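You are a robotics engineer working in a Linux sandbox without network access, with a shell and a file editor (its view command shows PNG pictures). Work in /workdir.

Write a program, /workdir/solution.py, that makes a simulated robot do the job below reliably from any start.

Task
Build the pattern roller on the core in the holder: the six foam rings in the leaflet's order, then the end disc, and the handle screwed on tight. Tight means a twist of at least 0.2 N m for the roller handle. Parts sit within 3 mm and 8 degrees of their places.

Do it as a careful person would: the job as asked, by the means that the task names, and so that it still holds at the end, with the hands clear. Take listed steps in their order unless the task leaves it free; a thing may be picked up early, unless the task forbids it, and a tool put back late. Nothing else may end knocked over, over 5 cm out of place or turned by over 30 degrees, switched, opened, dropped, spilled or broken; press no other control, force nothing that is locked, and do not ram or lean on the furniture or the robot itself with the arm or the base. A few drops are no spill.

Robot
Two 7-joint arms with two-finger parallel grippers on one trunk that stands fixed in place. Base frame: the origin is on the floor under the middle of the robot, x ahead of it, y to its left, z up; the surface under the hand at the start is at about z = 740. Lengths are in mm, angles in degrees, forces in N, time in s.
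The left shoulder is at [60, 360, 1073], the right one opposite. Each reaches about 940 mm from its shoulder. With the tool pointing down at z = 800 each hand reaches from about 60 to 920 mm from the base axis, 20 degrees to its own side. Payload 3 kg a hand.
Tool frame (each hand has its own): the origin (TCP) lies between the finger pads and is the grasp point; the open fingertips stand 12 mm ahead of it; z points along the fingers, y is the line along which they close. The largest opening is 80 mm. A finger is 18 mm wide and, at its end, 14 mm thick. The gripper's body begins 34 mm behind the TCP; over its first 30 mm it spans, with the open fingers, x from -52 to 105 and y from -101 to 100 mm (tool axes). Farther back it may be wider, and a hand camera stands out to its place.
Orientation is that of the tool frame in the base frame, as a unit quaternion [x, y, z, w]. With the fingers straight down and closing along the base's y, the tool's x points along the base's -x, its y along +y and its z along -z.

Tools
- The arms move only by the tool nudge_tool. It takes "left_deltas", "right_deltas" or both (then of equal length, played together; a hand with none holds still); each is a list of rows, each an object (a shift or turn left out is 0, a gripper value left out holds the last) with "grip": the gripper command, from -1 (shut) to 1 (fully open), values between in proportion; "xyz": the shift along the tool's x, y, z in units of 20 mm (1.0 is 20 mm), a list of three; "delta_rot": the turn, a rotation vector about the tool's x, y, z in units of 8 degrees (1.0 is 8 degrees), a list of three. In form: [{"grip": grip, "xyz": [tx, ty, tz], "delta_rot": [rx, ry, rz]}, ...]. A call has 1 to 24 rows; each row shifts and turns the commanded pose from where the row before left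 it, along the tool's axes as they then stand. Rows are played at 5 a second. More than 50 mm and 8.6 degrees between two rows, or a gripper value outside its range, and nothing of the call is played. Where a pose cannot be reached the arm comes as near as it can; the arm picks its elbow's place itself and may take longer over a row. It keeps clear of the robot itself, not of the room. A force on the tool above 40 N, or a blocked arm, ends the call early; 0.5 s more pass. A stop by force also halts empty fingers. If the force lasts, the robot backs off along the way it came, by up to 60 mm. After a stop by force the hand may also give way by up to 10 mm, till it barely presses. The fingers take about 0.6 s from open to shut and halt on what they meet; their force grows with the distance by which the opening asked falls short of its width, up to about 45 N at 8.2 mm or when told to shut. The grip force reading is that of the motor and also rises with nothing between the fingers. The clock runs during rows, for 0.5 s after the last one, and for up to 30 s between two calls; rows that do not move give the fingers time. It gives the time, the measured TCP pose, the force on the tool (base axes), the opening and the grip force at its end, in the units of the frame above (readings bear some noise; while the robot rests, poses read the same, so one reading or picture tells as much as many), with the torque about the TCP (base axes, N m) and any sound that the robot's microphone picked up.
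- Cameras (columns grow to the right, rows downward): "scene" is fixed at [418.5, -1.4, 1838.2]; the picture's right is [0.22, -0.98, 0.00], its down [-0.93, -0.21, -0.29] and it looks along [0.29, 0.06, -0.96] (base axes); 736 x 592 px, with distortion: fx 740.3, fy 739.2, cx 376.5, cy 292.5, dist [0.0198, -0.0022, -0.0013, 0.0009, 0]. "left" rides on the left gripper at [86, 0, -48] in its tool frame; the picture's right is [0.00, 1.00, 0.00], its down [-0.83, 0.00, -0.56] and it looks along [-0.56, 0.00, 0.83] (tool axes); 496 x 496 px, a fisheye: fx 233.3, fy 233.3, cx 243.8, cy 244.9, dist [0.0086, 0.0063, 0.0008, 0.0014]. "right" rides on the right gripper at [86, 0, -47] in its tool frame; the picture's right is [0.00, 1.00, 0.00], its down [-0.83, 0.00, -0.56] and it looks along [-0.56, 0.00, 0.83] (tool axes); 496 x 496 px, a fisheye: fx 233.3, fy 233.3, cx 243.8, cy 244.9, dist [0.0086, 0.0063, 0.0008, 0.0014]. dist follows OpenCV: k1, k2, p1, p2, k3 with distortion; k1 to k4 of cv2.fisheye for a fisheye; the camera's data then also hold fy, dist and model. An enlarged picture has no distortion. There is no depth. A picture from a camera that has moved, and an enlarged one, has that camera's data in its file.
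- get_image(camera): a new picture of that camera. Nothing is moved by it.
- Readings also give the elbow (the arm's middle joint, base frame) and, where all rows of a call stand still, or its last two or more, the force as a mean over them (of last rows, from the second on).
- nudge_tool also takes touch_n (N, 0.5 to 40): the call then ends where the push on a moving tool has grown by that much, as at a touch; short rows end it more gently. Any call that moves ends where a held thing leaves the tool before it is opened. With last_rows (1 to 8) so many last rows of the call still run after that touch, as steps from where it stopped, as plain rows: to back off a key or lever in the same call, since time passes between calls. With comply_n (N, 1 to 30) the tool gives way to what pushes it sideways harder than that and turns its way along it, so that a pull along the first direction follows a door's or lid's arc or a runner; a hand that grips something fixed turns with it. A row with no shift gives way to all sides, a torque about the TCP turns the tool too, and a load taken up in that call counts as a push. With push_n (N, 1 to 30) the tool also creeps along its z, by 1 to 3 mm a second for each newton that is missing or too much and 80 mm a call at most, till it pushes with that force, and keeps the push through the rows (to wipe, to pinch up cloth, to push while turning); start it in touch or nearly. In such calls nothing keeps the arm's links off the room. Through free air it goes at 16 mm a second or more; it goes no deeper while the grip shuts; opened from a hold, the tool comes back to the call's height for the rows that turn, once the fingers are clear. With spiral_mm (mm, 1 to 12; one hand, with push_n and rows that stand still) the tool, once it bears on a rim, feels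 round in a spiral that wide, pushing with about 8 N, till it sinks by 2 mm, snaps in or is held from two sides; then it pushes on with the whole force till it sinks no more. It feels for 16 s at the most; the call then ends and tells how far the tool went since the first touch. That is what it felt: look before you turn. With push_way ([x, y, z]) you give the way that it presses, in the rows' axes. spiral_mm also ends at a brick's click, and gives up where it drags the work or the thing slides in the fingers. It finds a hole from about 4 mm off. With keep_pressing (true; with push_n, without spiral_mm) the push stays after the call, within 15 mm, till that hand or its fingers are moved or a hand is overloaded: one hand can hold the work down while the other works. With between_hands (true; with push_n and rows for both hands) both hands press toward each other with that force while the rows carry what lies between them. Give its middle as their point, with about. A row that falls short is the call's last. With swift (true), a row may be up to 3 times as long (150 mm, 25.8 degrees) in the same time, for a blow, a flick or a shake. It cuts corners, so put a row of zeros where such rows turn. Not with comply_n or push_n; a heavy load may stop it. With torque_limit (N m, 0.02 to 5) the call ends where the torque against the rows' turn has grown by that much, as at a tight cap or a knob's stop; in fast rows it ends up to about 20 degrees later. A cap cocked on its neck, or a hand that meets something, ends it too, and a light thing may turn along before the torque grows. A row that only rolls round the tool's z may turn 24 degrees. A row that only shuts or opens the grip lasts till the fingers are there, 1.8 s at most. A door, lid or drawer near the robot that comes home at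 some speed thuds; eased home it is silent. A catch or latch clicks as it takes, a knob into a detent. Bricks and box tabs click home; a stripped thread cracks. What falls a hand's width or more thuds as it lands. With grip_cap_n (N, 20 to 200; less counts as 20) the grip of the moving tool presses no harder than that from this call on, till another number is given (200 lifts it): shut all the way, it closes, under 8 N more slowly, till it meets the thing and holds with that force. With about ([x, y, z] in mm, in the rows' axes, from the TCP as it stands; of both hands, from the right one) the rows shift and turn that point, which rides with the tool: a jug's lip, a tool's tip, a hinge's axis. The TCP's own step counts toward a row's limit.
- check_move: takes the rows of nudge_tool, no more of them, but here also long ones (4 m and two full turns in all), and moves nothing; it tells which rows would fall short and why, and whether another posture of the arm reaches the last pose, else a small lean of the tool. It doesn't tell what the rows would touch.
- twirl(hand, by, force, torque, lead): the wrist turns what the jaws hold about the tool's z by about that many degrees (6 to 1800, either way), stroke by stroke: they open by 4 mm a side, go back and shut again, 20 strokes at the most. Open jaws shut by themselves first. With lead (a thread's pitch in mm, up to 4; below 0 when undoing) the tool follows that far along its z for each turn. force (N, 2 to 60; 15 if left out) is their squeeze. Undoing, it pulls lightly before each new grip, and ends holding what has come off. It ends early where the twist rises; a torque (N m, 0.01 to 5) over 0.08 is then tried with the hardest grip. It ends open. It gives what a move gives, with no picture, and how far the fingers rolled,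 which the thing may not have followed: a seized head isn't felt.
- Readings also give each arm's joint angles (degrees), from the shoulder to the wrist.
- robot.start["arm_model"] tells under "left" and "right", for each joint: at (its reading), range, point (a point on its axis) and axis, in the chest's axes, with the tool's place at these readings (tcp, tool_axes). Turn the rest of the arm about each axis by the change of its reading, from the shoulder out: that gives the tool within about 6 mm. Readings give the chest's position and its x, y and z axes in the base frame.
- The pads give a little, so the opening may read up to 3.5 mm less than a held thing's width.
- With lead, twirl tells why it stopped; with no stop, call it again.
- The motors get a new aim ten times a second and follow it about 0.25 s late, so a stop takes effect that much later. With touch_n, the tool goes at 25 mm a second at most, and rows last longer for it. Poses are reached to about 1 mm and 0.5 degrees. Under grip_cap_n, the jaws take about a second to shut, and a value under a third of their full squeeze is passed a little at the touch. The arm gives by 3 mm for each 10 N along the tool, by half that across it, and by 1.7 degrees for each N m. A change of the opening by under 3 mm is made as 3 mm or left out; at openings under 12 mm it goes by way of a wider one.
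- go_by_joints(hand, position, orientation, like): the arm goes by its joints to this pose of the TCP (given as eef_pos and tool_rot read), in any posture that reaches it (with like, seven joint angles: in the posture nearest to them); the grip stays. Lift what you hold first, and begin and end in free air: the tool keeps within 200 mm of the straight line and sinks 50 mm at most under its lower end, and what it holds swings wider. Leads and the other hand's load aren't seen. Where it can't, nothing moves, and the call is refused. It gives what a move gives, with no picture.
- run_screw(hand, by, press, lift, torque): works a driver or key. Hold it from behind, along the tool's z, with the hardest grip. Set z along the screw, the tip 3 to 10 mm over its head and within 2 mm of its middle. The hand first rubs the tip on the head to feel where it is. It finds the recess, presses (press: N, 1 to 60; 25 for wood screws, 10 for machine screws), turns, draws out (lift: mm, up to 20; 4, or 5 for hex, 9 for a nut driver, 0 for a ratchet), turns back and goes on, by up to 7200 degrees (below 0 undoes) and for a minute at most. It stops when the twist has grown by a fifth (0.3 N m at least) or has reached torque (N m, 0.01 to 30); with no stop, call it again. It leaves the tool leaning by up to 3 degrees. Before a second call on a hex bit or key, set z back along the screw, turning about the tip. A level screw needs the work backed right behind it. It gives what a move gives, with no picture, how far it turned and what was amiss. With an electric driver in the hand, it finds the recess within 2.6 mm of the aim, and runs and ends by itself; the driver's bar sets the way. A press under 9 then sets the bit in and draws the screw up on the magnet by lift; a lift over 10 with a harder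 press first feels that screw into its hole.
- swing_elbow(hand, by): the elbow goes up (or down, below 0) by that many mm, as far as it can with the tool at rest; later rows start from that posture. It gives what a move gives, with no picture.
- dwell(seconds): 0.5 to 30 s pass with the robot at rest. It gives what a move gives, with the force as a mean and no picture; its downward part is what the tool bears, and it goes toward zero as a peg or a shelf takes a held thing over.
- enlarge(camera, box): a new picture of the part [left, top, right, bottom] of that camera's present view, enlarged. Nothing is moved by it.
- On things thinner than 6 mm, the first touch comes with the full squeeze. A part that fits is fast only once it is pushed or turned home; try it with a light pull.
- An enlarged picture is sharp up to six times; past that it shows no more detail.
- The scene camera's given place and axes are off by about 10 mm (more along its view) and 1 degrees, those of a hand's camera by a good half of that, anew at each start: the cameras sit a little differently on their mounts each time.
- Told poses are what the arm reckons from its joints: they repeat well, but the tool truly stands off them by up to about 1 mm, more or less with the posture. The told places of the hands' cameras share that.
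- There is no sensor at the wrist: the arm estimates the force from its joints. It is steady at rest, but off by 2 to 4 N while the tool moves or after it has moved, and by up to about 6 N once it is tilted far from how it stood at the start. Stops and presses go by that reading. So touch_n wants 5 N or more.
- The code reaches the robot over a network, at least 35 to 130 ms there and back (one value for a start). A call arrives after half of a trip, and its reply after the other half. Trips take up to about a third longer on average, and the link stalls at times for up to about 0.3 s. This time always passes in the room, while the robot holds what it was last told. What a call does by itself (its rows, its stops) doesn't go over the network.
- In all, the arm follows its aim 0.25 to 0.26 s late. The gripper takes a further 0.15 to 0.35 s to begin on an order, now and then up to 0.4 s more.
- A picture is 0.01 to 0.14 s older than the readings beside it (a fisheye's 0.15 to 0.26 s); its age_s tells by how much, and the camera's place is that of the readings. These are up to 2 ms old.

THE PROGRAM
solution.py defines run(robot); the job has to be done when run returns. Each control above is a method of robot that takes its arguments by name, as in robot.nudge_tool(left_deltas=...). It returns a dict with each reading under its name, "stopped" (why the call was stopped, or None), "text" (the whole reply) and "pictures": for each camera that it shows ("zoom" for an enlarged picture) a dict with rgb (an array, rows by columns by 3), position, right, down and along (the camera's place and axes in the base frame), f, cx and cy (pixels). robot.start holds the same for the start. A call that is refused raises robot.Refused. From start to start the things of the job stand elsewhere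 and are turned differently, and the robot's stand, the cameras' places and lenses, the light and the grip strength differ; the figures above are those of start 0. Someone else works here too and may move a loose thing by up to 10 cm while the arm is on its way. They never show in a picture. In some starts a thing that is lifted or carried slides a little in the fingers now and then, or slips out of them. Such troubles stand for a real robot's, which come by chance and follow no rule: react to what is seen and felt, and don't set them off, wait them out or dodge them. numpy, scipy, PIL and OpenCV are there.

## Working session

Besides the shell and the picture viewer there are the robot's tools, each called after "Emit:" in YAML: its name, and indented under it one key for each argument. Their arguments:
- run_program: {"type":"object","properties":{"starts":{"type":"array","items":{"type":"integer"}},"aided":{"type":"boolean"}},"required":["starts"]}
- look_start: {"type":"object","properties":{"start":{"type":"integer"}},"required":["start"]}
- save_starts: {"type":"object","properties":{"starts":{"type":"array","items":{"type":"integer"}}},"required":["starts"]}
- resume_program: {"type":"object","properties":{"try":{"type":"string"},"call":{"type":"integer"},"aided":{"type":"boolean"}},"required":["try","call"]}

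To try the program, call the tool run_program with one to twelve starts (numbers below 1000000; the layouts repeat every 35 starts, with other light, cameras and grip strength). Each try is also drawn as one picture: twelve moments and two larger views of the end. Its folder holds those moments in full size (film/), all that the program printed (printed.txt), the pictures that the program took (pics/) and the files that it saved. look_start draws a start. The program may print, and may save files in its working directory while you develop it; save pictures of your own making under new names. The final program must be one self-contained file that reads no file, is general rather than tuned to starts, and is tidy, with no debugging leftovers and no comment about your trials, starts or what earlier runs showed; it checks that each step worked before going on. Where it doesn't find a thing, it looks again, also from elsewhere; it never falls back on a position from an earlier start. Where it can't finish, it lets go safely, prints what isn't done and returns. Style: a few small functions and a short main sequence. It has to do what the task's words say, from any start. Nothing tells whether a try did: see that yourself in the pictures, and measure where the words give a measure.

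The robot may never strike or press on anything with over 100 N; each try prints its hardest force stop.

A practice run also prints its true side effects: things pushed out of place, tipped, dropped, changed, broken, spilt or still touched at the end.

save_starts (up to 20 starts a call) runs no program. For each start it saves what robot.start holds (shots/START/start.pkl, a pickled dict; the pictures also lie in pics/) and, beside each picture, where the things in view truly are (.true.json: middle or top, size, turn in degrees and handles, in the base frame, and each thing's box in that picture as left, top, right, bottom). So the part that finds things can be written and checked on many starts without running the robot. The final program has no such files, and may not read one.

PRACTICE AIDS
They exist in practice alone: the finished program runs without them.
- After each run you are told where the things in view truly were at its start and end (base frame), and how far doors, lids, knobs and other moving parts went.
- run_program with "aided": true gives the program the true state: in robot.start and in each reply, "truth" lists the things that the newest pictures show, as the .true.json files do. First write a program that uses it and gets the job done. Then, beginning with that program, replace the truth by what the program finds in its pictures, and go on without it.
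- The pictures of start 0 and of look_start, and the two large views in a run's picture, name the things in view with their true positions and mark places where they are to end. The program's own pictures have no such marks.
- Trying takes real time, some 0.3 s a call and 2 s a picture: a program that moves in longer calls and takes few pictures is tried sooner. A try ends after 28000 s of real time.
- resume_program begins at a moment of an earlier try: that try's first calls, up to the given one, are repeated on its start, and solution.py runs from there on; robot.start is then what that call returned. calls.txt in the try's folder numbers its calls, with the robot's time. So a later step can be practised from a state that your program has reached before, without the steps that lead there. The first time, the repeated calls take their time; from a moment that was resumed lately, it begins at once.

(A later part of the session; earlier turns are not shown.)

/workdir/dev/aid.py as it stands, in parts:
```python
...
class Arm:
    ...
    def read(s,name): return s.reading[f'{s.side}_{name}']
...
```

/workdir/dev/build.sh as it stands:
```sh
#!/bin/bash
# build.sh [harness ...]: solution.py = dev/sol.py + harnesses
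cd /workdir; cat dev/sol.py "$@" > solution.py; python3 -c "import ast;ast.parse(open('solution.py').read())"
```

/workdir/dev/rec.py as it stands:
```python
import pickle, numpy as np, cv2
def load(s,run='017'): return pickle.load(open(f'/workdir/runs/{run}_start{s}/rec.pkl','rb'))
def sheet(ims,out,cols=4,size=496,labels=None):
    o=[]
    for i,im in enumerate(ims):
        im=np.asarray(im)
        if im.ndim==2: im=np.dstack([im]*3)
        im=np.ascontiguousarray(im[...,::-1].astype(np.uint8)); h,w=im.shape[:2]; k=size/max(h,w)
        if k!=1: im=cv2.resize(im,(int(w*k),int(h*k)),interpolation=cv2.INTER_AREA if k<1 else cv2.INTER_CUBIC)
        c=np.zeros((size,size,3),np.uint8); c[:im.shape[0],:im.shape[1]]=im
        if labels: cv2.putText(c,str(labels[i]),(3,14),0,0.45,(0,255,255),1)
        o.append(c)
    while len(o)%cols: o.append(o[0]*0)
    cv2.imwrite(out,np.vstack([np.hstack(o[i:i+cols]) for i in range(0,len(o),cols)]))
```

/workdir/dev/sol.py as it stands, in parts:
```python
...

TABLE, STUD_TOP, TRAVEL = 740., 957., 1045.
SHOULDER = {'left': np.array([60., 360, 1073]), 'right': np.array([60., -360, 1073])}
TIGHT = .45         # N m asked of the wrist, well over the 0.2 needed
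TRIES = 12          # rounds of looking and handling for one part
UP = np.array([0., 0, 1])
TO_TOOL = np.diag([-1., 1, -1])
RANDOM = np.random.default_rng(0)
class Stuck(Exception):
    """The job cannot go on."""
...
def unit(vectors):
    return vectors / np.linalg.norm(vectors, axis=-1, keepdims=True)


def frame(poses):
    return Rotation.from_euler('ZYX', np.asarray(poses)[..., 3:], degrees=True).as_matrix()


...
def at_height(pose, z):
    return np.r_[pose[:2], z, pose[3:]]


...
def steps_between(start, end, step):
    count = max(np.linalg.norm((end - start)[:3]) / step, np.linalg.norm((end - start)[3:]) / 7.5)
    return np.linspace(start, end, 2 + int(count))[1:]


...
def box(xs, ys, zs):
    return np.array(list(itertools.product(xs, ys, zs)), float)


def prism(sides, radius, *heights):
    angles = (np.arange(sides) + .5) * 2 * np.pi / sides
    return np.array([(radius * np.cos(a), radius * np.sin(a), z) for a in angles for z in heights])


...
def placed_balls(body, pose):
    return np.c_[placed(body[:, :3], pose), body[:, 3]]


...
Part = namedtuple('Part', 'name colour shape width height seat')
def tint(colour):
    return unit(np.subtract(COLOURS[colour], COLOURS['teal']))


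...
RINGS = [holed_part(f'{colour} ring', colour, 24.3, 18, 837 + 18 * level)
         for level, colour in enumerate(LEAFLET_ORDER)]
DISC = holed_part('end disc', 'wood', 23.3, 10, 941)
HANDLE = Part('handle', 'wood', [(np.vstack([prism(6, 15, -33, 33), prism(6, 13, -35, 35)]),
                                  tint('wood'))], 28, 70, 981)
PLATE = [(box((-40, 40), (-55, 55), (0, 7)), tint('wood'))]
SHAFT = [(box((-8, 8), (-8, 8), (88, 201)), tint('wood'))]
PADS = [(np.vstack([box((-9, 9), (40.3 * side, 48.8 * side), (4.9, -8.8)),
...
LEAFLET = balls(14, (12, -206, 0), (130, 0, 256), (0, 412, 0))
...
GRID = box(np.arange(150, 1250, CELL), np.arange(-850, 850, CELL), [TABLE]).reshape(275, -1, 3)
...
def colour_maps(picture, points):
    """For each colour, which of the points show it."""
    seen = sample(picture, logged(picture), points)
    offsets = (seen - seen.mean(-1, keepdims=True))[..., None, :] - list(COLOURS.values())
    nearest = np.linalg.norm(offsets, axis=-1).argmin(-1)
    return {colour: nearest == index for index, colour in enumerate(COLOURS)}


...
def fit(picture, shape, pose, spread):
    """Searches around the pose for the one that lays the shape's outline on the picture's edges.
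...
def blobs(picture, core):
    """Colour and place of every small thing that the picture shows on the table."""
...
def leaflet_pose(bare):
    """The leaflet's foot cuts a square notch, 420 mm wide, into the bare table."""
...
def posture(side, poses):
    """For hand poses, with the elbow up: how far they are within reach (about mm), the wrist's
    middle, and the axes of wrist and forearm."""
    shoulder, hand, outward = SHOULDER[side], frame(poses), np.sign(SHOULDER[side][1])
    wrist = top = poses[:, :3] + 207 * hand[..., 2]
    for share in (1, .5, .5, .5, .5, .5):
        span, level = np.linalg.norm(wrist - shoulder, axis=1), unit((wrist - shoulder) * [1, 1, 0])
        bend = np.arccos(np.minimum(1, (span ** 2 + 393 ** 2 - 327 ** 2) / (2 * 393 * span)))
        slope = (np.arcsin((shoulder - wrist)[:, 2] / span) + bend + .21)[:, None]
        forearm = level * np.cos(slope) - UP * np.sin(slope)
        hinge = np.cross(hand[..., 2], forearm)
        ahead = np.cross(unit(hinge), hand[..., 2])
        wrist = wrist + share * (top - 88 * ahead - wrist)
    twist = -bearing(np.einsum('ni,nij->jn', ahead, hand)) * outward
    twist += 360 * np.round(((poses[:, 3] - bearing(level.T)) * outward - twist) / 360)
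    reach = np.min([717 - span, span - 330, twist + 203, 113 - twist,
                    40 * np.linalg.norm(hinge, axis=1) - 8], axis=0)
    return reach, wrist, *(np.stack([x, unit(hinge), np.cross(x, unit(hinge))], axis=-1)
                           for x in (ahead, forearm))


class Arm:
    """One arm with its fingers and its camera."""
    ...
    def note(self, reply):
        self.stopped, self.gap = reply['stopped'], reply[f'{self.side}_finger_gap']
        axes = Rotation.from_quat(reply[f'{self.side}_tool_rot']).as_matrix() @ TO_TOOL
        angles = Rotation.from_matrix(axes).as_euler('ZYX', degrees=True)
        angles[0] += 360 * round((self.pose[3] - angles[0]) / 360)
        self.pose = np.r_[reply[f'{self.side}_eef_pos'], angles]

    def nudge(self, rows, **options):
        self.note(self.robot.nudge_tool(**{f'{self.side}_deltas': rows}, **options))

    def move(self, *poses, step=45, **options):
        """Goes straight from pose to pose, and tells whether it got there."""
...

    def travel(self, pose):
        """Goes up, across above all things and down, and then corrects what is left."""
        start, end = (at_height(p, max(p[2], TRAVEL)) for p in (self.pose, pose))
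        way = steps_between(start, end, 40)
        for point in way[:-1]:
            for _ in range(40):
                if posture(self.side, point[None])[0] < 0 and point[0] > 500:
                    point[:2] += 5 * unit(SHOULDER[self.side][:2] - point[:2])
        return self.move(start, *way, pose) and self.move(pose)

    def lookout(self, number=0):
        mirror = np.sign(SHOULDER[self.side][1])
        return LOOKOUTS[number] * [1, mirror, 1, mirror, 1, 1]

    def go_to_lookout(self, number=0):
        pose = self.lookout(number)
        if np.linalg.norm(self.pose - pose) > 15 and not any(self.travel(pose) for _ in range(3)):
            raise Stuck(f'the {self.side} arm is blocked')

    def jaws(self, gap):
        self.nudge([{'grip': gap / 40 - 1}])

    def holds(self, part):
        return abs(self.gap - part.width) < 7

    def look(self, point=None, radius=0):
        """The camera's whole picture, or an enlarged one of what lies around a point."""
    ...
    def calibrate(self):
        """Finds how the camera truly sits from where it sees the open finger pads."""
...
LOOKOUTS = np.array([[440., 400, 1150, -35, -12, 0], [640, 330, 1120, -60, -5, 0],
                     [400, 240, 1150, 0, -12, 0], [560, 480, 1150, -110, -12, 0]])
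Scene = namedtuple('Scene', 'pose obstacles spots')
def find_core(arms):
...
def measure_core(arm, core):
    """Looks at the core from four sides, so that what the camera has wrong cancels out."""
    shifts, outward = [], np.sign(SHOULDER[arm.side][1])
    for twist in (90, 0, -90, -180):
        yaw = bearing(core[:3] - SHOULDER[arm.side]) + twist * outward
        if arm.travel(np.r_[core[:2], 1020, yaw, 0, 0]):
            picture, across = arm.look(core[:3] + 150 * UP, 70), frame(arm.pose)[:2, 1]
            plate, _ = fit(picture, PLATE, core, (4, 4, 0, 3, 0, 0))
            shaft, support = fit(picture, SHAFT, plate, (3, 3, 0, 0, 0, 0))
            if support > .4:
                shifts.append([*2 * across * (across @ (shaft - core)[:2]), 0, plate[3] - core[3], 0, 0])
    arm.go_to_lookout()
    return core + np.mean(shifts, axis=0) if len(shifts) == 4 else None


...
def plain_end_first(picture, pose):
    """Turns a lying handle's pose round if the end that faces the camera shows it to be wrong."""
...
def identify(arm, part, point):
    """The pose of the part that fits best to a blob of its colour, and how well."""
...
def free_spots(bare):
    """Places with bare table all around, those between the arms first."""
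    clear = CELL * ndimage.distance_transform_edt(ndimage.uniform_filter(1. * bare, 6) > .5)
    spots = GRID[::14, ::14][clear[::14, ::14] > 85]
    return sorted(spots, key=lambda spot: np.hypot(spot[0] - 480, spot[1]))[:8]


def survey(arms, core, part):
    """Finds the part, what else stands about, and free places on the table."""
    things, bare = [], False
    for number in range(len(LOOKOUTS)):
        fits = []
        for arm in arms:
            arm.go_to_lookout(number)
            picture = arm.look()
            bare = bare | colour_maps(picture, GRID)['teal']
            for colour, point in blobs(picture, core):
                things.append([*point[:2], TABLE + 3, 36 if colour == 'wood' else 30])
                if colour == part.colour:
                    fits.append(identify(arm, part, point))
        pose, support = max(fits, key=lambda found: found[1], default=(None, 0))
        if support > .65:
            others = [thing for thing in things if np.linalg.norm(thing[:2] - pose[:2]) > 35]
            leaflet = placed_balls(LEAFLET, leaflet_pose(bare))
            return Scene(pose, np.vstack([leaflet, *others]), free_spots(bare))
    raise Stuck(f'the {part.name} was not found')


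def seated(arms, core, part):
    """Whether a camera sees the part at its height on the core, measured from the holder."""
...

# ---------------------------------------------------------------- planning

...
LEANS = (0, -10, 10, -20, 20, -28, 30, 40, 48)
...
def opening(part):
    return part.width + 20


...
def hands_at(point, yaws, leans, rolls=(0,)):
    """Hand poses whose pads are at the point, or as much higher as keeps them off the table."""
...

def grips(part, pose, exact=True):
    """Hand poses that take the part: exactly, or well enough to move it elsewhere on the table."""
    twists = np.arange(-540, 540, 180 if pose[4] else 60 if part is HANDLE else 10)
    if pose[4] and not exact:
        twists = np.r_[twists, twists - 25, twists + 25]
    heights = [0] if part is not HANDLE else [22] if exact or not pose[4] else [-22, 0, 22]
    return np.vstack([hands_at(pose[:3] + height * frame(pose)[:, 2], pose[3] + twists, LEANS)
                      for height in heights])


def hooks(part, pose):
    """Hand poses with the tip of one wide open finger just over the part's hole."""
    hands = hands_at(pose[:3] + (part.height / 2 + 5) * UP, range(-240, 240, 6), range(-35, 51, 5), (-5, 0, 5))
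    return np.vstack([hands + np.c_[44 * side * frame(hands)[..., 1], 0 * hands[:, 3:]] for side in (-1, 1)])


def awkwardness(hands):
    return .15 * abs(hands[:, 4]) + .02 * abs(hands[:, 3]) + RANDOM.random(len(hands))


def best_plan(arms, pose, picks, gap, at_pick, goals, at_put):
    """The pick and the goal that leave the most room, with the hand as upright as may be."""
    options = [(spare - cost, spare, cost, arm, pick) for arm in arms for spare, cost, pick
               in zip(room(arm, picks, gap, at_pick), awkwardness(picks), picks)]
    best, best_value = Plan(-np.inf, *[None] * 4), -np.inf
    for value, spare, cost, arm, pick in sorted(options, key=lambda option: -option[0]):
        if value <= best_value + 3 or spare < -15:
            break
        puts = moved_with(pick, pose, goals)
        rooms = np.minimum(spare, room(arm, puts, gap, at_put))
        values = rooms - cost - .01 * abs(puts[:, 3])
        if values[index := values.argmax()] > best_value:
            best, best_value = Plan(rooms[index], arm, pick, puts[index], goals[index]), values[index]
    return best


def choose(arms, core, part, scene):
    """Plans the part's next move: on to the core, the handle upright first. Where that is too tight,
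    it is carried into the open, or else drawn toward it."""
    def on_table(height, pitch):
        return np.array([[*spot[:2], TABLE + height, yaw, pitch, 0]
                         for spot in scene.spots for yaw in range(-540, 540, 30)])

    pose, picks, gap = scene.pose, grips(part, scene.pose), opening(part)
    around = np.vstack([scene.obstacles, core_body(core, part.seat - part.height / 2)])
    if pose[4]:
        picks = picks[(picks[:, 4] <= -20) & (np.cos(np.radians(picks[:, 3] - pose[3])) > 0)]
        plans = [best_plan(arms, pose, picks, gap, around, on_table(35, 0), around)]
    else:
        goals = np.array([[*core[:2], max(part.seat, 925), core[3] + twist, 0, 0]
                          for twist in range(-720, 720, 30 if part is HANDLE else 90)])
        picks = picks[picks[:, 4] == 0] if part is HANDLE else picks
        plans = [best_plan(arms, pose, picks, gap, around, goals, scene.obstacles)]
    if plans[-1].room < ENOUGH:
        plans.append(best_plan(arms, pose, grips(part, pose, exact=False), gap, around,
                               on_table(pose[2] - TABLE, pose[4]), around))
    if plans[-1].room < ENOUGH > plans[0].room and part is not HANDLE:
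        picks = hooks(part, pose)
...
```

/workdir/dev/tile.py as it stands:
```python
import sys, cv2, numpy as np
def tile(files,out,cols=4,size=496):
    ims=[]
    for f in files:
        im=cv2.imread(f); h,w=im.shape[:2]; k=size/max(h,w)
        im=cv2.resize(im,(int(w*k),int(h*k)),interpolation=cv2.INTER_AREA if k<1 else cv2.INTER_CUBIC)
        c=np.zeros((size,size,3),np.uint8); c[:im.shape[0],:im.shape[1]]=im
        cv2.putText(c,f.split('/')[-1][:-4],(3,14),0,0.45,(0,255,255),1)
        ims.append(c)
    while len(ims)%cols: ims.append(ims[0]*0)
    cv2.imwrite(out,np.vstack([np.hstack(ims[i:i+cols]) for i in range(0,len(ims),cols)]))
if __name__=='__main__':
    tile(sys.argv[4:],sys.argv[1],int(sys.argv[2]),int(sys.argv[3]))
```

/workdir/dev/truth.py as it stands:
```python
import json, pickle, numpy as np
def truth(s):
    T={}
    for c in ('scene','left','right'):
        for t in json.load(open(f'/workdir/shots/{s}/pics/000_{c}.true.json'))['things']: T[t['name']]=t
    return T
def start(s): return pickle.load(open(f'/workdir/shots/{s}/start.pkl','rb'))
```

```bash
cd /workdir; python3 - <<'E'
s=open('dev/sol.py').read()
s=s.replace("TABLE, STUD_TOP, TRAVEL = 740., 957., 1045.","TABLE, TRAVEL = 740., 1070.")
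s=s.replace('''                    40 * np.linalg.norm(hinge, axis=1) - 8], axis=0)''','''                    40 * np.cross(level, hinge)[:, 2] - 6], axis=0)''')
a=s.index("    def travel(self, pose)"); b=s.index("    def lookout(self")
s=s[:a]+'''    def feel(self, pose):
        """Goes slowly to the pose or to a touch, and tells whether it came near."""
        self.move(pose, step=20, touch_n=8)
        return np.linalg.norm((self.pose - pose)[:3]) < 3.5

    def travel(self, pose):
        """Goes up, across above all things and down again, and tells whether it got there."""
        start, end = (at_height(p, max(p[2], TRAVEL)) for p in (self.pose, pose))
        way = np.vstack([start, steps_between(start, end, 40)])
        for _ in range(40):
            too_far = (posture(self.side, way)[0] < 0) & (way[:, 0] > 500)
            way[too_far, :2] += 5 * unit(SHOULDER[self.side][:2] - way[too_far, :2])
        return self.move(*way) and self.feel(pose)

'''+s[b:]
s=s.replace('''def awkwardness(hands):
    return .15 * abs(hands[:, 4]) + .02 * abs(hands[:, 3]) + RANDOM.random(len(hands))''','''def awkwardness(arm, hands):
    as_it_stands = np.linalg.norm((hands - arm.pose)[:, 3:], axis=1) < 5
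    return .15 * abs(hands[:, 4]) + .02 * abs(hands[:, 3]) + RANDOM.random(len(hands)) - 5 * as_it_stands''')
s=s.replace("awkwardness(picks)","awkwardness(arm, picks)")
a=s.index("def grips("); b=s.index("def hooks(")
s=s[:a]+'''def grips(part, pose, exact=True):
    """Hand poses that take the part: exactly, or well enough to move it elsewhere on the table."""
    yaws, heights = np.arange(-240, 240, 10), [22 if part is HANDLE else 0]
    if pose[4]:
        yaws = pose[3] + np.arange(-540, 540, 180)
        if not exact:
            yaws, heights = np.r_[yaws, yaws - 25, yaws + 25], [-22, 0, 22]
    return np.vstack([hands_at(pose[:3] + height * frame(pose)[:, 2], yaws, LEANS) for height in heights])


'''+s[b:]
s=s.replace('''    def on_table(height, pitch):
        return np.array([[*spot[:2], TABLE + height, yaw, pitch, 0]
                         for spot in scene.spots for yaw in range(-540, 540, 30)])''','''    def on_table(height, pitch):
        return np.array([[*spot[:2], TABLE + height, yaw, pitch, 0] for spot in scene.spots
                         for yaw in range(-540, 540, 30) if not pitch or 60 < yaw % 360 < 300])''')
s+='''

# ---------------------------------------------------------------- handling

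def approach(arms, core, part, scene):
    """Goes over the part and plans anew from a close look. Gives None if it is no longer there."""
    plan = choose(arms, core, part, scene)
    plan.arm.jaws(80)
    if not plan.arm.travel(plan.pick + HOVER):
        return None
    picture = plan.arm.look(scene.pose, 70)
    pose, support = fit(picture, part.shape, scene.pose, (4, 4, 0, 15, 0, 0))
    if support < .6:
        return None
    pose = plain_end_first(picture, pose) if pose[4] else pose
    arm, plan = plan.arm, choose(arms, core, part, scene._replace(pose=pose))
    if plan.arm is not arm:
        arm.go_to_lookout()
    close_by = np.linalg.norm(plan.arm.pose - plan.pick - HOVER) < 25
    plan.arm.jaws(80 if plan.put is None else opening(part))
    return plan if (plan.arm.feel if close_by else plan.arm.travel)(plan.pick + HOVER) else None


def draw_out(arm, pick):
    """Sets one fingertip in the part's hole and pulls the part along by closing the jaws."""
    arm.feel(pick - HOVER / 6)
    if abs(arm.pose[2] - pick[2]) < 8:
        arm.jaws(24)


def thread_on(arm, put):
    """Lowers a part over the core. Where it sticks, the hand feels around and twists to and fro."""
    if not arm.feel(put):
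        down = list(frame(arm.pose)[2] @ -TO_TOOL)
        arm.nudge([{}], push_n=10, spiral_mm=5, push_way=down)
    for twist in (4, -4, 8, -8):
        if not arm.feel(at_height(arm.pose, put[2])):
            arm.move(arm.pose + [0, 0, 1, put[3] + twist - arm.pose[3], 0, 0])
    return arm.feel(at_height(arm.pose, put[2]))


def screw_tight(arm):
    arm.move(arm.pose - [0, 0, 0, 90, 0, 0], push_n=8)
    for _ in range(4):
        reply = arm.robot.twirl(hand=arm.side, by=1800, force=20, torque=TIGHT, lead=1.5)
        arm.note(reply)
        if 'rose to the torque' in reply['text']:
            return
    raise Stuck('the handle does not get tight')


def carry(part, plan):
    """Takes the part to the plan's goal, or puts it back if it will not go there."""
    arm = plan.arm
    if not arm.feel(plan.pick):
        return
    arm.jaws(0)
    if arm.holds(part):
        there = arm.travel(plan.put + HOVER)
        if plan.goal[2] < 900:
            there = there and arm.feel(plan.put - HOVER / 30) | (arm.pose[2] < plan.put[2] + 12)
        else:
            there = there and thread_on(arm, plan.put)
            if there and part is HANDLE:
                screw_tight(arm)
        if not there and arm.holds(part):
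            arm.travel(plan.pick)
    arm.jaws(opening(part))


def install(arms, core, part):
    for _ in range(TRIES):
        scene = survey(arms, core, part)
        if scene is None:
            return
        plan = approach(arms, core, part, scene)
        if plan and plan.put is None:
            draw_out(plan.arm, plan.pick)
        elif plan:
            carry(part, plan)
    raise Stuck(f'the {part.name} would not go on')


def run(robot):
    arms = [Arm(robot, side) for side in SHOULDER]
    for arm in arms:
        arm.calibrate()
    core = find_core(arms)
    for part in (*RINGS, DISC, HANDLE):
        install(arms, core, part)
'''
s=s.replace("UP = np.array([0., 0, 1])","UP, HOVER = np.array([0., 0, 1]), np.array([0., 0, 60, 0, 0, 0])")
s=s.replace("HANDLE = Part('handle', 'wood', [(np.vstack([prism(6, 15, -33, 33), prism(6, 13, -35, 35)]),\n                                  tint('wood'))], 28, 70, 981)","HANDLE = Part('handle', 'wood', [(np.vstack([prism(6, 15, -33, 33), prism(6, 13, -35, 35)]),\n                                  tint('wood'))], 28, 70, 981)")
s=s.replace("max(part.seat, 925), core[3]","986 if part is HANDLE else max(part.seat, 925), core[3]")
a=s.index("def survey("); b=s.index("# ---------------------------------------------------------------- planning")
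s=s[:a]+'''def seated(arm, core, part):
    """Whether the camera sees the part at its height on the core, measured from the holder."""
    picture = arm.look(at_height(core, 870), 170)
    plate, _ = fit(picture, PLATE, core, (4, 4, 0, 0, 0, 0))
    seen, support = fit(picture, part.shape[:1], at_height(plate, part.seat), (1, 1, 5, 0, 0, 0))
    return support > .55 and abs(seen[2] - part.seat) < 3


def survey(arms, core, part):
    """Finds the part, what else stands about, and free places. Gives None once it is seated."""
    things, bare = [], False
    for number in range(len(LOOKOUTS)):
        fits = []
        for arm in arms:
            arm.go_to_lookout(number)
        for arm in arms:
            if seated(arm, core, part):
                return None
            picture = arm.look()
            bare = bare | colour_maps(picture, GRID)['teal']
            for colour, point in blobs(picture, core):
                things.append([*point[:2], TABLE + 3, 34 if colour == 'wood' else 28])
                if colour == part.colour:
                    fits.append(identify(arm, part, point))
        pose, support = max(fits, key=lambda found: found[1], default=(None, 0))
        if support > .65:
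            for arm in arms:
                arm.go_to_lookout()
            others = [thing for thing in things if np.linalg.norm(thing[:2] - pose[:2]) > 35]
            leaflet = placed_balls(LEAFLET, leaflet_pose(bare))
            return Scene(pose, np.vstack([leaflet, *others]), free_spots(bare))
    raise Stuck(f'the {part.name} was not found')


'''+s[b:]
open('dev/sol.py','w').write(s)
E
cat > dev/h_log.py <<'E'

# ---- logging harness
import builtins, pickle, time, traceback
np.set_printoptions(suppress=True,precision=1,linewidth=200)
TRUE={}; CLOCK=[0]; SAVED=[]; VERB=1
NAMES={'red':'dotted','orange':'barred','yellow':'starred','green':'chequered','blue':'speckled','purple':'diamond','end':'disc','handle':'handle','core':'core'}
def tru(name):
    for k,t in TRUE.items():
        if NAMES[name.split()[0]] in k: return t
def err(name,pose):
    t=tru(name)
    if t is None: return '?'
    m=90 if name!='handle' else 360 if pose[4] else 60
    return np.r_[pose[:3]-t['centre'],(pose[3]+180*bool(pose[4])-t['yaw']+m/2)%m-m/2]
def log(*a): builtins.print('%4.0f'%CLOCK[0],*a)
class Spy:
    def __init__(s,r):
        s.r=r; s.start=r.start; s.Refused=r.Refused; s.see(r.start)
    def see(s,reply):
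        for t in reply.get('truth') or []: TRUE[t['name']]=t
        CLOCK[0]=reply.get('clock',CLOCK[0])
    def __getattr__(s,n):
        def f(**k):
            reply=getattr(s.r,n)(**k); s.see(reply)
            if reply.get('stopped') or n=='twirl' or 'spiral_mm' in k:
                side=k.get('hand') or ('left' if 'left_deltas' in k else 'right')
                log('   ',n,side,{a:b for a,b in k.items() if 'deltas' not in a and a not in('hand','push_way')},'->',(reply['stopped'] or '')[:200],np.array(reply[side+'_eef_pos']),'F',np.array(reply[side+'_contact_force']))
                if 'spiral_mm' in k or n=='twirl': log('      ',reply['text'][:reply['text'].find('clock')][:400].replace('\n',' '))
            return reply
        return f
def wrap(name,after):
    f=globals()[name]
    def g(*a,**k):
        r=f(*a,**k); after(r,*a,**k); return r
    globals()[name]=g
LAST=[]
def _fit(r,picture,shape,pose,spread): LAST.append((r,picture,shape,pose,spread))
wrap('fit',_fit)
wrap('find_core',lambda r,arms:log('core',r,'err',err('core',r)[[0,1,3]] if tru('core') else '?','supports',[round(float(l[0][1]),2) for l in LAST],'cam',[a.camera_shift for a in arms]))
wrap('identify',lambda r,arm,part,point:log('  identify',part.name,arm.side[0],r[0][[0,1,3,4]],'sup %.2f'%r[1],'err',err(part.name,r[0])))
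def _seated(r,arm,core,part):
    if r or LAST[-1][0][1]>.4: log('  seated',part.name,arm.side[0],r,'dz %.1f sup %.2f'%(LAST[-1][0][0][2]-part.seat,LAST[-1][0][1]),'true z',tru(part.name) and tru(part.name)['centre'][2])
wrap('seated',_seated)
def fmt(p): return None if p is None else '%s room %.0f pick %s put %s'%(p.arm.side[0],p.room,p.pick.round().astype(int).tolist(),None if p.put is None else p.put.round().astype(int).tolist())
wrap('choose',lambda r,arms,core,part,scene:log('  plan',fmt(r)))
def _app(r,arms,core,part,scene):
    (pose,sup),pic=LAST[-1][:2]
    log('  approach',part.name,'ok' if r else 'FAILED','sup %.2f'%sup,'err',err(part.name,pose))
wrap('approach',_app)
wrap('thread_on',lambda r,arm,put:log('  thread_on',r,arm.pose-put,'gap',arm.gap))
wrap('draw_out',lambda r,arm,pick:log('  draw_out',arm.pose-pick,'gap',arm.gap))
_run=run
def run(robot):
    t=time.time()
    try: _run(Spy(robot))
    except Exception: traceback.print_exc(file=__import__('sys').stdout)
    log('real %.0f s'%(time.time()-t))
E
dev/build.sh dev/h_log.py; python3 dev/t_plan.py 3 15 23 30 10
```

```text
3 | handle | core | [660. 150.] | at | [659. 259.  82.] | l 21 57 0 > -115 tab | l 10 -90 -20 > 0 tab | l 21 0 0 > 0 core | 0s
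10 | handle | core | [660. 100.] | at | [591. 189.  -2.] | l 17 -2 0 > -90 tab | r 22 65 10 > 5 tab | l 19 -150 -20 > 0 tab | l 18 0 0 > 0 core | 0s
15 | purple ring | core | [710.  50.] | at | [800.  96.  87.] | l 21 6 -15 0 hook | l 22 -110 -20 > -107 core | 2s
15 | handle | core | [710.  50.] | at | [662. 203.  94.] | l 21 69 0 > -115 tab | l 10 -90 -20 > 0 tab | l 21 0 0 > 0 core | 0s
23 | handle | core | [660. -50.] | at | [ 817.  -69. -142.] | r 8 -117 48 > -65 tab | l 22 -65 10 > -65 tab | l 22 -65 10 > -65 tab | r 22 65 10 > 5 tab | r 22 210 -20 > 30 tab | LOOP | 0s
30 | handle | core | [710. 100.] | at | [675. 247.  69.] | l 21 44 0 > -115 tab | l 10 -90 -20 > 0 tab | l 21 0 0 > 0 core | 0s
6.834527015686035
```

Emit:
run_program:
  starts: [2]
  aided: true

```text
start 2: the program ran to its end; ended at 164 s after 105 calls; force stops 0; side effects: none; picture: runs/019_start2/film.png
truly, at the start (base frame, mm): dotted foam ring middle [631.0, -75.0, 749.0], turned -167.0 degrees; barred foam ring middle [795.0, -4.0, 749.0], turned 28.0 degrees; starred foam ring middle [768.0, 172.0, 749.0], turned -76.0 degrees; chequered foam ring middle [562.0, 38.0, 749.0], turned -78.0 degrees; speckled foam ring middle [568.0, 333.0, 749.0], turned -87.0 degrees; diamond foam ring middle [756.0, -278.0, 749.0], turned -78.0 degrees; end disc middle [629.0, 193.0, 745.0], turned 1.0 degrees; roller handle middle [781.0, 261.0, 753.0], turned -149.0 degrees; roller core middle [660.0, 50.0, 852.0], turned -90.0 degrees
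truly, at the end (base frame, mm): dotted foam ring middle [631.0, -75.0, 749.0], turned -167.0 degrees; barred foam ring middle [795.0, -4.0, 749.0], turned 28.0 degrees; starred foam ring middle [768.0, 172.0, 749.0], turned -76.0 degrees; chequered foam ring middle [562.0, 38.0, 749.0], turned -78.0 degrees; speckled foam ring middle [568.0, 333.0, 749.0], turned -87.0 degrees; diamond foam ring middle [756.0, -278.0, 749.0], turned -78.0 degrees; end disc middle [629.0, 193.0, 745.0], turned 1.0 degrees; roller handle middle [781.0, 261.0, 753.0], turned -149.0 degrees
Traceback (most recent call last):
  File "solution.py", line 724, in run
    try: _run(Spy(robot))
         ~~~~^^^^^^^^^^^^
  File "solution.py", line 667, in run
    core = find_core(arms)
  File "solution.py", line 703, in g
    r=f(*a,**k); after(r,*a,**k); return r
  File "solution.py", line 379, in find_core
    raise Stuck('the core was not found')
<run_path>.Stuck: the core was not found
 164 real 95 s
```

```bash
cd /workdir; cat runs/019_start2/calls.txt | head -60; ls runs/019_start2/pics | head -40
```

```text
1 1.3 s nudge_tool
2 3.3 s nudge_tool
3 4.2 s nudge_tool
4 4.3 s get_image
5 5.2 s nudge_tool
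6 7.8 s nudge_tool
7 8.8 s nudge_tool
8 8.8 s get_image
9 9.0 s get_image
10 9.1 s get_image
11 10.5 s get_image
12 10.6 s enlarge
13 14.6 s nudge_tool
14 17.3 s nudge_tool
15 17.3 s get_image
16 17.4 s enlarge
17 21.2 s nudge_tool
18 23.9 s nudge_tool
19 24.0 s get_image
20 24.1 s enlarge
21 28.1 s nudge_tool
22 30.8 s nudge_tool
23 30.8 s get_image
24 30.9 s enlarge
25 34.9 s nudge_tool
26 37.6 s nudge_tool
27 37.7 s get_image
28 37.7 s enlarge
29 42.5 s nudge_tool
30 44.5 s nudge_tool
31 45.4 s nudge_tool
32 47.6 s nudge_tool
33 48.6 s nudge_tool
34 50.9 s nudge_tool
35 51.9 s nudge_tool
36 51.9 s get_image
37 52.0 s get_image
38 53.6 s get_image
39 53.7 s enlarge
40 56.2 s nudge_tool
41 57.1 s nudge_tool
42 60.1 s nudge_tool
43 61.8 s nudge_tool
44 65.6 s nudge_tool
45 68.3 s nudge_tool
46 68.3 s get_image
47 68.4 s enlarge
48 72.2 s nudge_tool
49 74.9 s nudge_tool
50 75.0 s get_image
51 75.0 s enlarge
52 78.8 s nudge_tool
53 81.6 s nudge_tool
54 81.6 s get_image
55 81.7 s enlarge
56 85.7 s nudge_tool
57 88.4 s nudge_tool
58 88.5 s get_image
59 88.5 s enlarge
60 93.3 s nudge_tool
000_left.json
000_left.png
000_right.json
000_right.png
000_scene.json
000_scene.png
004_left.json
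004_left.png
009_right.json
009_right.png
010_left.json
010_left.png
011_right.json
011_right.png
012_left.json
012_left.png
014_zoom.json
014_zoom.png
018_left.json
018_left.png
019_zoom.json
019_zoom.png
023_left.json
023_left.png
024_zoom.json
024_zoom.png
028_left.json
028_left.png
029_zoom.json
029_zoom.png
033_left.json
033_left.png
034_zoom.json
034_zoom.png
044_left.json
044_left.png
045_right.json
045_right.png
046_right.json
046_right.png
```

```bash
cd /workdir; python3 dev/tile.py tmp/a.png 5 400 runs/019_start2/pics/{014,019,024,029,034}_zoom.png runs/019_start2/pics/{012,018,023,028,033}_left.png && cat runs/019_start2/pics/019_zoom.json; cat dev/t_core.py; grep -n "def draw" -A14 dev/v2.py
```

```text
{"position": [611.1, -29.9, 1067.3], "right": [-0.8839, 0.4675, 0.0017], "down": [0.3873, 0.7302, 0.5628], "along": [0.2619, 0.4982, -0.8266], "f": 540.3, "cx": 231.9, "cy": 355.7, "age_s": 0.158}from t_ring import *
from scipy.optimize import minimize
A=cases(); C=[c for c in A if c[1]=='core']
W=unit(np.array(COLOURS['wood']))
def core(s=8,zt=941,px=40,py=55,pz=748):
    return [(box((-s,s),(-s,s),(870-941,zt-941)),W),(box((-px,px),(-py,py),(740-941,pz-941)),W)]
v=np.array([8,941,40,55,748.])
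IM=[logged(c[4]) for c in C]
for rep in range(3):
    F=[fit(z,core(*v),np.array([*t['centre'][:2],941.]),np.eye(3),(2,2,0,.5,.5,3),wide=4,fine=.3,it=24,raw=True) for s,k,n,d,z,t in C]
    def cost(v):
        t=0
        for c,im,(_,q,Q) in zip(C,IM,F):
            pic=c[4]; P,I,T=outline(core(*v),(pic['position']-q)@Q,200)
            a,b=(sample(pic,im,((P+s*.4*I)@Q.T+q)[None]) for s in (1,-1)); t+=np.arcsinh(((a-b)*T).sum(-1)/.1).mean()
        return -t
    print(v.round(2))
    if rep<2: v=minimize(cost,v,method='Nelder-Mead',options=dict(maxfev=300,initial_simplex=np.vstack([v,v+np.eye(5)*.7]))).x
for c,(sc,q,Q) in zip(C,F): print(c[0],c[3]['pose'][3],'top',((q-c[5]['centre'])@turn(c[3]['pose'][3]))[:2].round(2),'plate',((q+Q@[0,0,-197]-c[5]['centre'])@turn(c[3]['pose'][3]))[:2].round(2),Rot.from_matrix(Q).as_rotvec(degrees=True)[2].round(2),round(sc,2))
for s0 in (0,3,9,17,22):
  for side in ('left','right'):
    E=[]
    for s,kind,name,d,z,t in A:
        if kind!='table' or s!=s0 or d['side']!=side: continue
        sh=flat(COLOURS['wood'],23.3,10,17,1,1,18.5) if 'disc' in name else flat(COLOURS[name],24.3,18,17,1,1,18.5)
        p0=np.array(t['centre']); sc,p,R=fit(z,sh,p0,turn(t['yaw']),(3,3,0,0,0,10),wide=3,fine=.3,it=20)
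        E.append(f"{((p-p0)@turn(d['pose'][3]))[:2].round(1)}p{d['pose'][4]:.0f}")
    print(s0,side,*E)
31:def draw(picture,shape,p,R,im=None,col=(255,255,255),k=1):
32-    im=cv2.resize(picture['rgb'],None,fx=k,fy=k,interpolation=cv2.INTER_CUBIC) if im is None else im
33-    pts=outline(shape,(picture['position']-p)@R,50)[0]
34-    for u,v in project(picture,pts@R.T+p): cv2.circle(im,(int(round(((u+.5)*k-.5)*16)),int(round(((v+.5)*k-.5)*16))),10,col,-1,cv2.LINE_AA,4)
35-    return im
36-def pads(x=8.7,xt=6,y1=48.7,z0=-6.5,zc=8,z1=12,y0=40):
37-    return [(np.vstack([box((-x,x),(s*y0,s*y1),(z0,zc)),box((-xt,xt),(s*y0,s*y1),(z1,))]),DARK) for s in (-1,1)]
```

View /workdir/tmp/a.png

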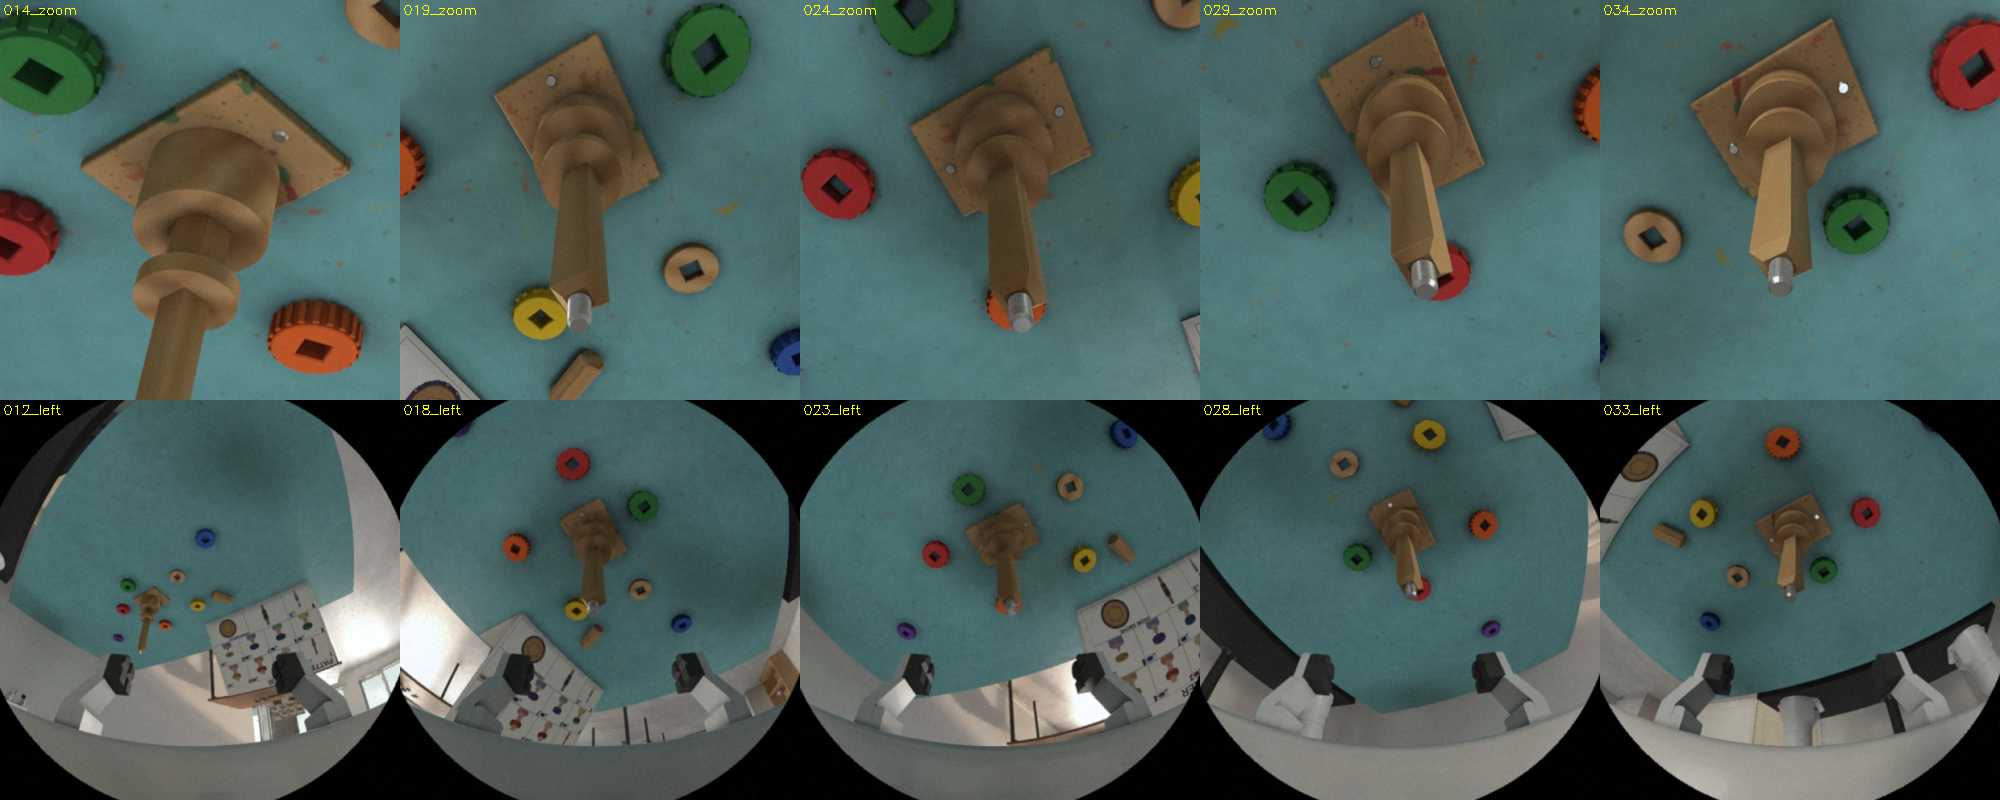

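```bash
cd /workdir; python3 - <<'E'
s=open('dev/sol.py').read()
s=s.replace("SHAFT = [(box((-8, 8), (-8, 8), (88, 201)), tint('wood'))]","SHAFT = [(box((-8, 8), (-8, 8), (140, 201)), tint('wood'))]")
s=s.replace("            if support > .4:\n                shifts","            if support > .2:\n                shifts")
open('dev/sol.py','w').write(s)
h=open('dev/h_log.py').read()
h=h.replace("LAST.append((r,picture,shape,pose,spread))","LAST.append((r,picture,shape,pose,spread,__import__('sys')._getframe(2).f_code.co_name,dict(TRUE),CLOCK[0]))")
h=h.replace("    log('real","    pickle.dump(LAST,open('fits.pkl','wb'))\n    log('real")
open('dev/h_log.py','w').write(h)
E
dev/build.sh dev/h_log.py
```

```text
(no output)
```

Emit:
run_program:
  starts: [2]
  aided: true

```text
start 2: the program ran to its end; ended at 377 s after 249 calls; force stops 0; side effects: none; picture: runs/020_start2/film.png
truly, at the start (base frame, mm): dotted foam ring middle [631.0, -75.0, 749.0], turned -167.0 degrees; barred foam ring middle [795.0, -4.0, 749.0], turned 28.0 degrees; starred foam ring middle [768.0, 172.0, 749.0], turned -76.0 degrees; chequered foam ring middle [562.0, 38.0, 749.0], turned -78.0 degrees; speckled foam ring middle [568.0, 333.0, 749.0], turned -87.0 degrees; diamond foam ring middle [756.0, -278.0, 749.0], turned -78.0 degrees; end disc middle [629.0, 193.0, 745.0], turned 1.0 degrees; roller handle middle [781.0, 261.0, 753.0], turned -149.0 degrees; roller core middle [660.0, 50.0, 852.0], turned -90.0 degrees
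truly, at the end (base frame, mm): dotted foam ring middle [660.0, 50.0, 837.0], turned 180.0 degrees; barred foam ring middle [660.0, 50.0, 855.0], turned -91.0 degrees; starred foam ring middle [660.0, 50.0, 873.0], turned -91.0 degrees; chequered foam ring middle [564.0, 38.0, 749.0], turned -78.0 degrees; speckled foam ring middle [568.0, 333.0, 749.0], turned -87.0 degrees; diamond foam ring middle [756.0, -278.0, 749.0], turned -78.0 degrees; end disc middle [629.0, 193.0, 745.0], turned 1.0 degrees; roller handle middle [781.0, 261.0, 753.0], turned -149.0 degrees
 0.60 true z 855.0
 260   seated yellow ring l False dz -10.3 sup 0.88 true z 749.0
 260   identify yellow ring l [754.1 163.5  10.1   0. ] sup 0.94 err [-13.9  -8.5   0.   -3.9]
 260   seated yellow ring r False dz -10.6 sup 0.80 true z 749.0
 260   plan l room 22 pick [754, 164, 755, 50, 10, 0] put [661, 50, 931, 39, 10, 0]
 278   plan l room 21 pick [769, 171, 755, 50, 10, 0] put [661, 50, 931, 35, 10, 0]
 280   approach yellow ring ok sup 0.95 err [ 1.  -1.2  0.  -0.2]
 300   thread_on True [ 0.2  0.1 -0.1  0.2 -0.2 -0.3] gap 52.1
 306   seated yellow ring l False dz 3.7 sup 0.68 true z 873.0
 306   seated yellow ring r False dz 3.9 sup 0.70 true z 873.0
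 313   seated yellow ring l False dz 4.3 sup 0.78 true z 873.0
 313   seated yellow ring r False dz 4.0 sup 0.70 true z 873.0
 322   seated yellow ring l True dz 2.6 sup 0.82 true z 873.0
 328   seated green ring l False dz -18.2 sup 0.90 true z 749.0
 328   identify green ring l [547.6  33.4  10.6   0. ] sup 0.90 err [-14.4  -4.6   0.   -1.4]
 328   seated green ring r False dz -20.1 sup 0.90 true z 749.0
 328   identify green ring r [562.4  34.2  11.5   0. ] sup 0.93 err [ 0.4 -3.8  0.  -0.5]
 328   plan r room 22 pick [562, 34, 754, -30, 0, 0] put [660, 49, 930, -43, 0, 0]
 345   plan r room 22 pick [564, 38, 754, -30, 0, 0] put [660, 49, 930, -44, 0, 0]
 347   approach green ring ok sup 0.82 err [ 1.7 -0.   0.   1.1]
 375     nudge_tool right {} -> stopped in row 20 (right hand): the arm was blocked; the commanded pose is now the measured one [ 451.2 -357.2 1143.4] F [ 0.1  1.1 -1. ]
 376     nudge_tool right {} -> stopped in row 3 (right hand): the arm was blocked (forearm on something outside); the commanded pose is now the measured one [ 450.4 -357.  1143.7] F [0.  1.6 0.8]
 377     nudge_tool right {} -> stopped in row 3 (right hand): the arm was blocked; the commanded pose is now the measured one [ 449.7 -357.9 1144. ] F [-0.5  0.1 -0.1]
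Traceback (most recent call last):
  File "solution.py", line 724, in run
    try: _run(Spy(robot))
         ~~~~^^^^^^^^^^^^
  File "solution.py", line 669, in run
    install(arms, core, part)
    ~~~~~~~^^^^^^^^^^^^^^^^^^
  File "solution.py", line 652, in install
    scene = survey(arms, core, part)
  File "solution.py", line 445, in survey
    arm.go_to_lookout(number)
    ~~~~~~~~~~~~~~~~~^^^^^^^^
  File "solution.py", line 321, in go_to_lookout
    raise Stuck(f'the {self.side} arm is blocked')
<run_path>.Stuck: the right arm is blocked
 377 real 230 s
```

```bash
cd /workdir; head -40 runs/020_start2/printed.txt | cut -c1-220; tail -12 runs/020_start2/calls.txt
```

```text
  45 core [660.2  49.3 740.   -1.3   0.    0. ] err [ 0.2 -0.7 -1.3] supports [1.0, 0.99, 0.75, 0.75, 0.75, 0.78, 0.72, 0.88, 0.75, 0.88, 0.57, 0.82, 0.75] cam [array([-2. ,  2.9, -0.8]), array([-7.6, -0.3,  3.2])]
  45   seated red ring l False dz -24.8 sup 0.55 true z 749.0
  45   identify red ring l [613.3 -82.2  13.1   0. ] sup 0.94 err [-17.7  -7.2   0.    0.1]
  45   identify red ring r [629.6 -77.4  13.7   0. ] sup 0.93 err [-1.4 -2.4  0.   0.7]
  45   plan l room 22 pick [613, -82, 754, 20, 0, 0] put [660, 49, 930, 6, 0, 0]
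  64   approach red ring FAILED sup 0.42 err [-25.3 -20.5   0.   29.9]
  70   seated red ring l False dz -27.6 sup 0.57 true z 749.0
  70   identify red ring l [613.6 -82.2  13.1   0. ] sup 0.94 err [-17.4  -7.2   0.    0.1]
  70   identify red ring r [629.7 -77.6  13.4   0. ] sup 0.92 err [-1.3 -2.6  0.   0.4]
  70   plan l room 22 pick [614, -82, 754, 20, 0, 0] put [660, 49, 930, 6, 0, 0]
  88   plan l room 21 pick [631, -76, 754, 20, 0, 0] put [660, 49, 930, 7, 0, 0]
  91   approach red ring ok sup 0.93 err [ 0.5 -0.7  0.  -1.5]
 111   thread_on True [ 0.  -0.3  0.2  0.   0.1  0.1] gap 52.1
 117   seated red ring l True dz 2.2 sup 0.90 true z 837.0
 117   seated orange ring l False dz -15.6 sup 0.90 true z 749.0
 117   identify orange ring l [776.4 -12.9  26.7   0. ] sup 0.94 err [-18.6  -8.9   0.   -1.3]
 117   seated orange ring r False dz -14.5 sup 0.72 true z 749.0
 117   identify orange ring r [791.8  -7.9  27.3   0. ] sup 0.93 err [-3.2 -3.9  0.  -0.7]
 117   plan r room 22 pick [776, -14, 756, 90, -20, 0] put [659, 50, 932, -28, -20, 0]
 135   approach orange ring FAILED sup 0.48 err [-16.3 -28.2   0.  -40.1]
 141   seated orange ring l False dz -15.1 sup 0.90 true z 749.0
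 141   identify orange ring l [776.4 -12.9  26.4   0. ] sup 0.94 err [-18.6  -8.9   0.   -1.6]
 141   seated orange ring r False dz -18.4 sup 0.72 true z 749.0
 141   identify orange ring r [792.3  -7.8  27.2   0. ] sup 0.93 err [-2.7 -3.8  0.  -0.8]
 141   plan r room 22 pick [776, -14, 756, 90, -20, 0] put [659, 50, 932, -28, -20, 0]
 159   approach orange ring FAILED sup 0.57 err [-10.  -30.3   0.  -29.4]
 165   seated orange ring l False dz -16.4 sup 0.90 true z 749.0
 165   identify orange ring l [776.4 -12.9  25.7   0. ] sup 0.94 err [-18.6  -8.9   0.   -2.3]
 165   seated orange ring r False dz -16.7 sup 0.72 true z 749.0
 165   identify orange ring r [792.   -7.4  27.5   0. ] sup 0.93 err [-3.  -3.4  0.  -0.5]
 165   plan r room 22 pick [776, -14, 756, 90, -20, 0] put [659, 50, 932, -27, -20, 0]
 183   approach orange ring FAILED sup 0.57 err [-10.  -30.5   0.  -29.5]
 189   seated orange ring l False dz -16.0 sup 0.90 true z 749.0
 189   identify orange ring l [776.5 -12.9  26.3   0. ] sup 0.95 err [-18.5  -8.9   0.   -1.7]
 189   seated orange ring r False dz -16.0 sup 0.70 true z 749.0
 189   identify orange ring r [792.1  -7.9  26.8   0. ] sup 0.94 err [-2.9 -3.9  0.  -1.2]
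 189   plan r room 22 pick [776, -14, 756, 90, -20, 0] put [659, 50, 932, -28, -20, 0]
 207   plan r room 21 pick [793, -5, 757, 80, -28, 0] put [659, 50, 933, -40, -28, 0]
 210   approach orange ring ok sup 0.92 err [-1.5  0.8  0.   0.9]
 227     nudge_tool right {'touch_n': 8} -> stopped in row 4 (right hand): the force on the tool changed by as much as was asked; the commanded pose now lies on the row's line, as far along as the tool got [658.7  50.9 9
238 345.0 s enlarge
239 346.3 s nudge_tool
240 347.2 s nudge_tool
241 350.4 s nudge_tool
242 352.0 s nudge_tool
243 354.6 s nudge_tool
244 356.0 s nudge_tool
245 369.4 s nudge_tool
246 370.5 s nudge_tool
247 375.1 s nudge_tool
248 376.2 s nudge_tool
249 377.2 s nudge_tool
```

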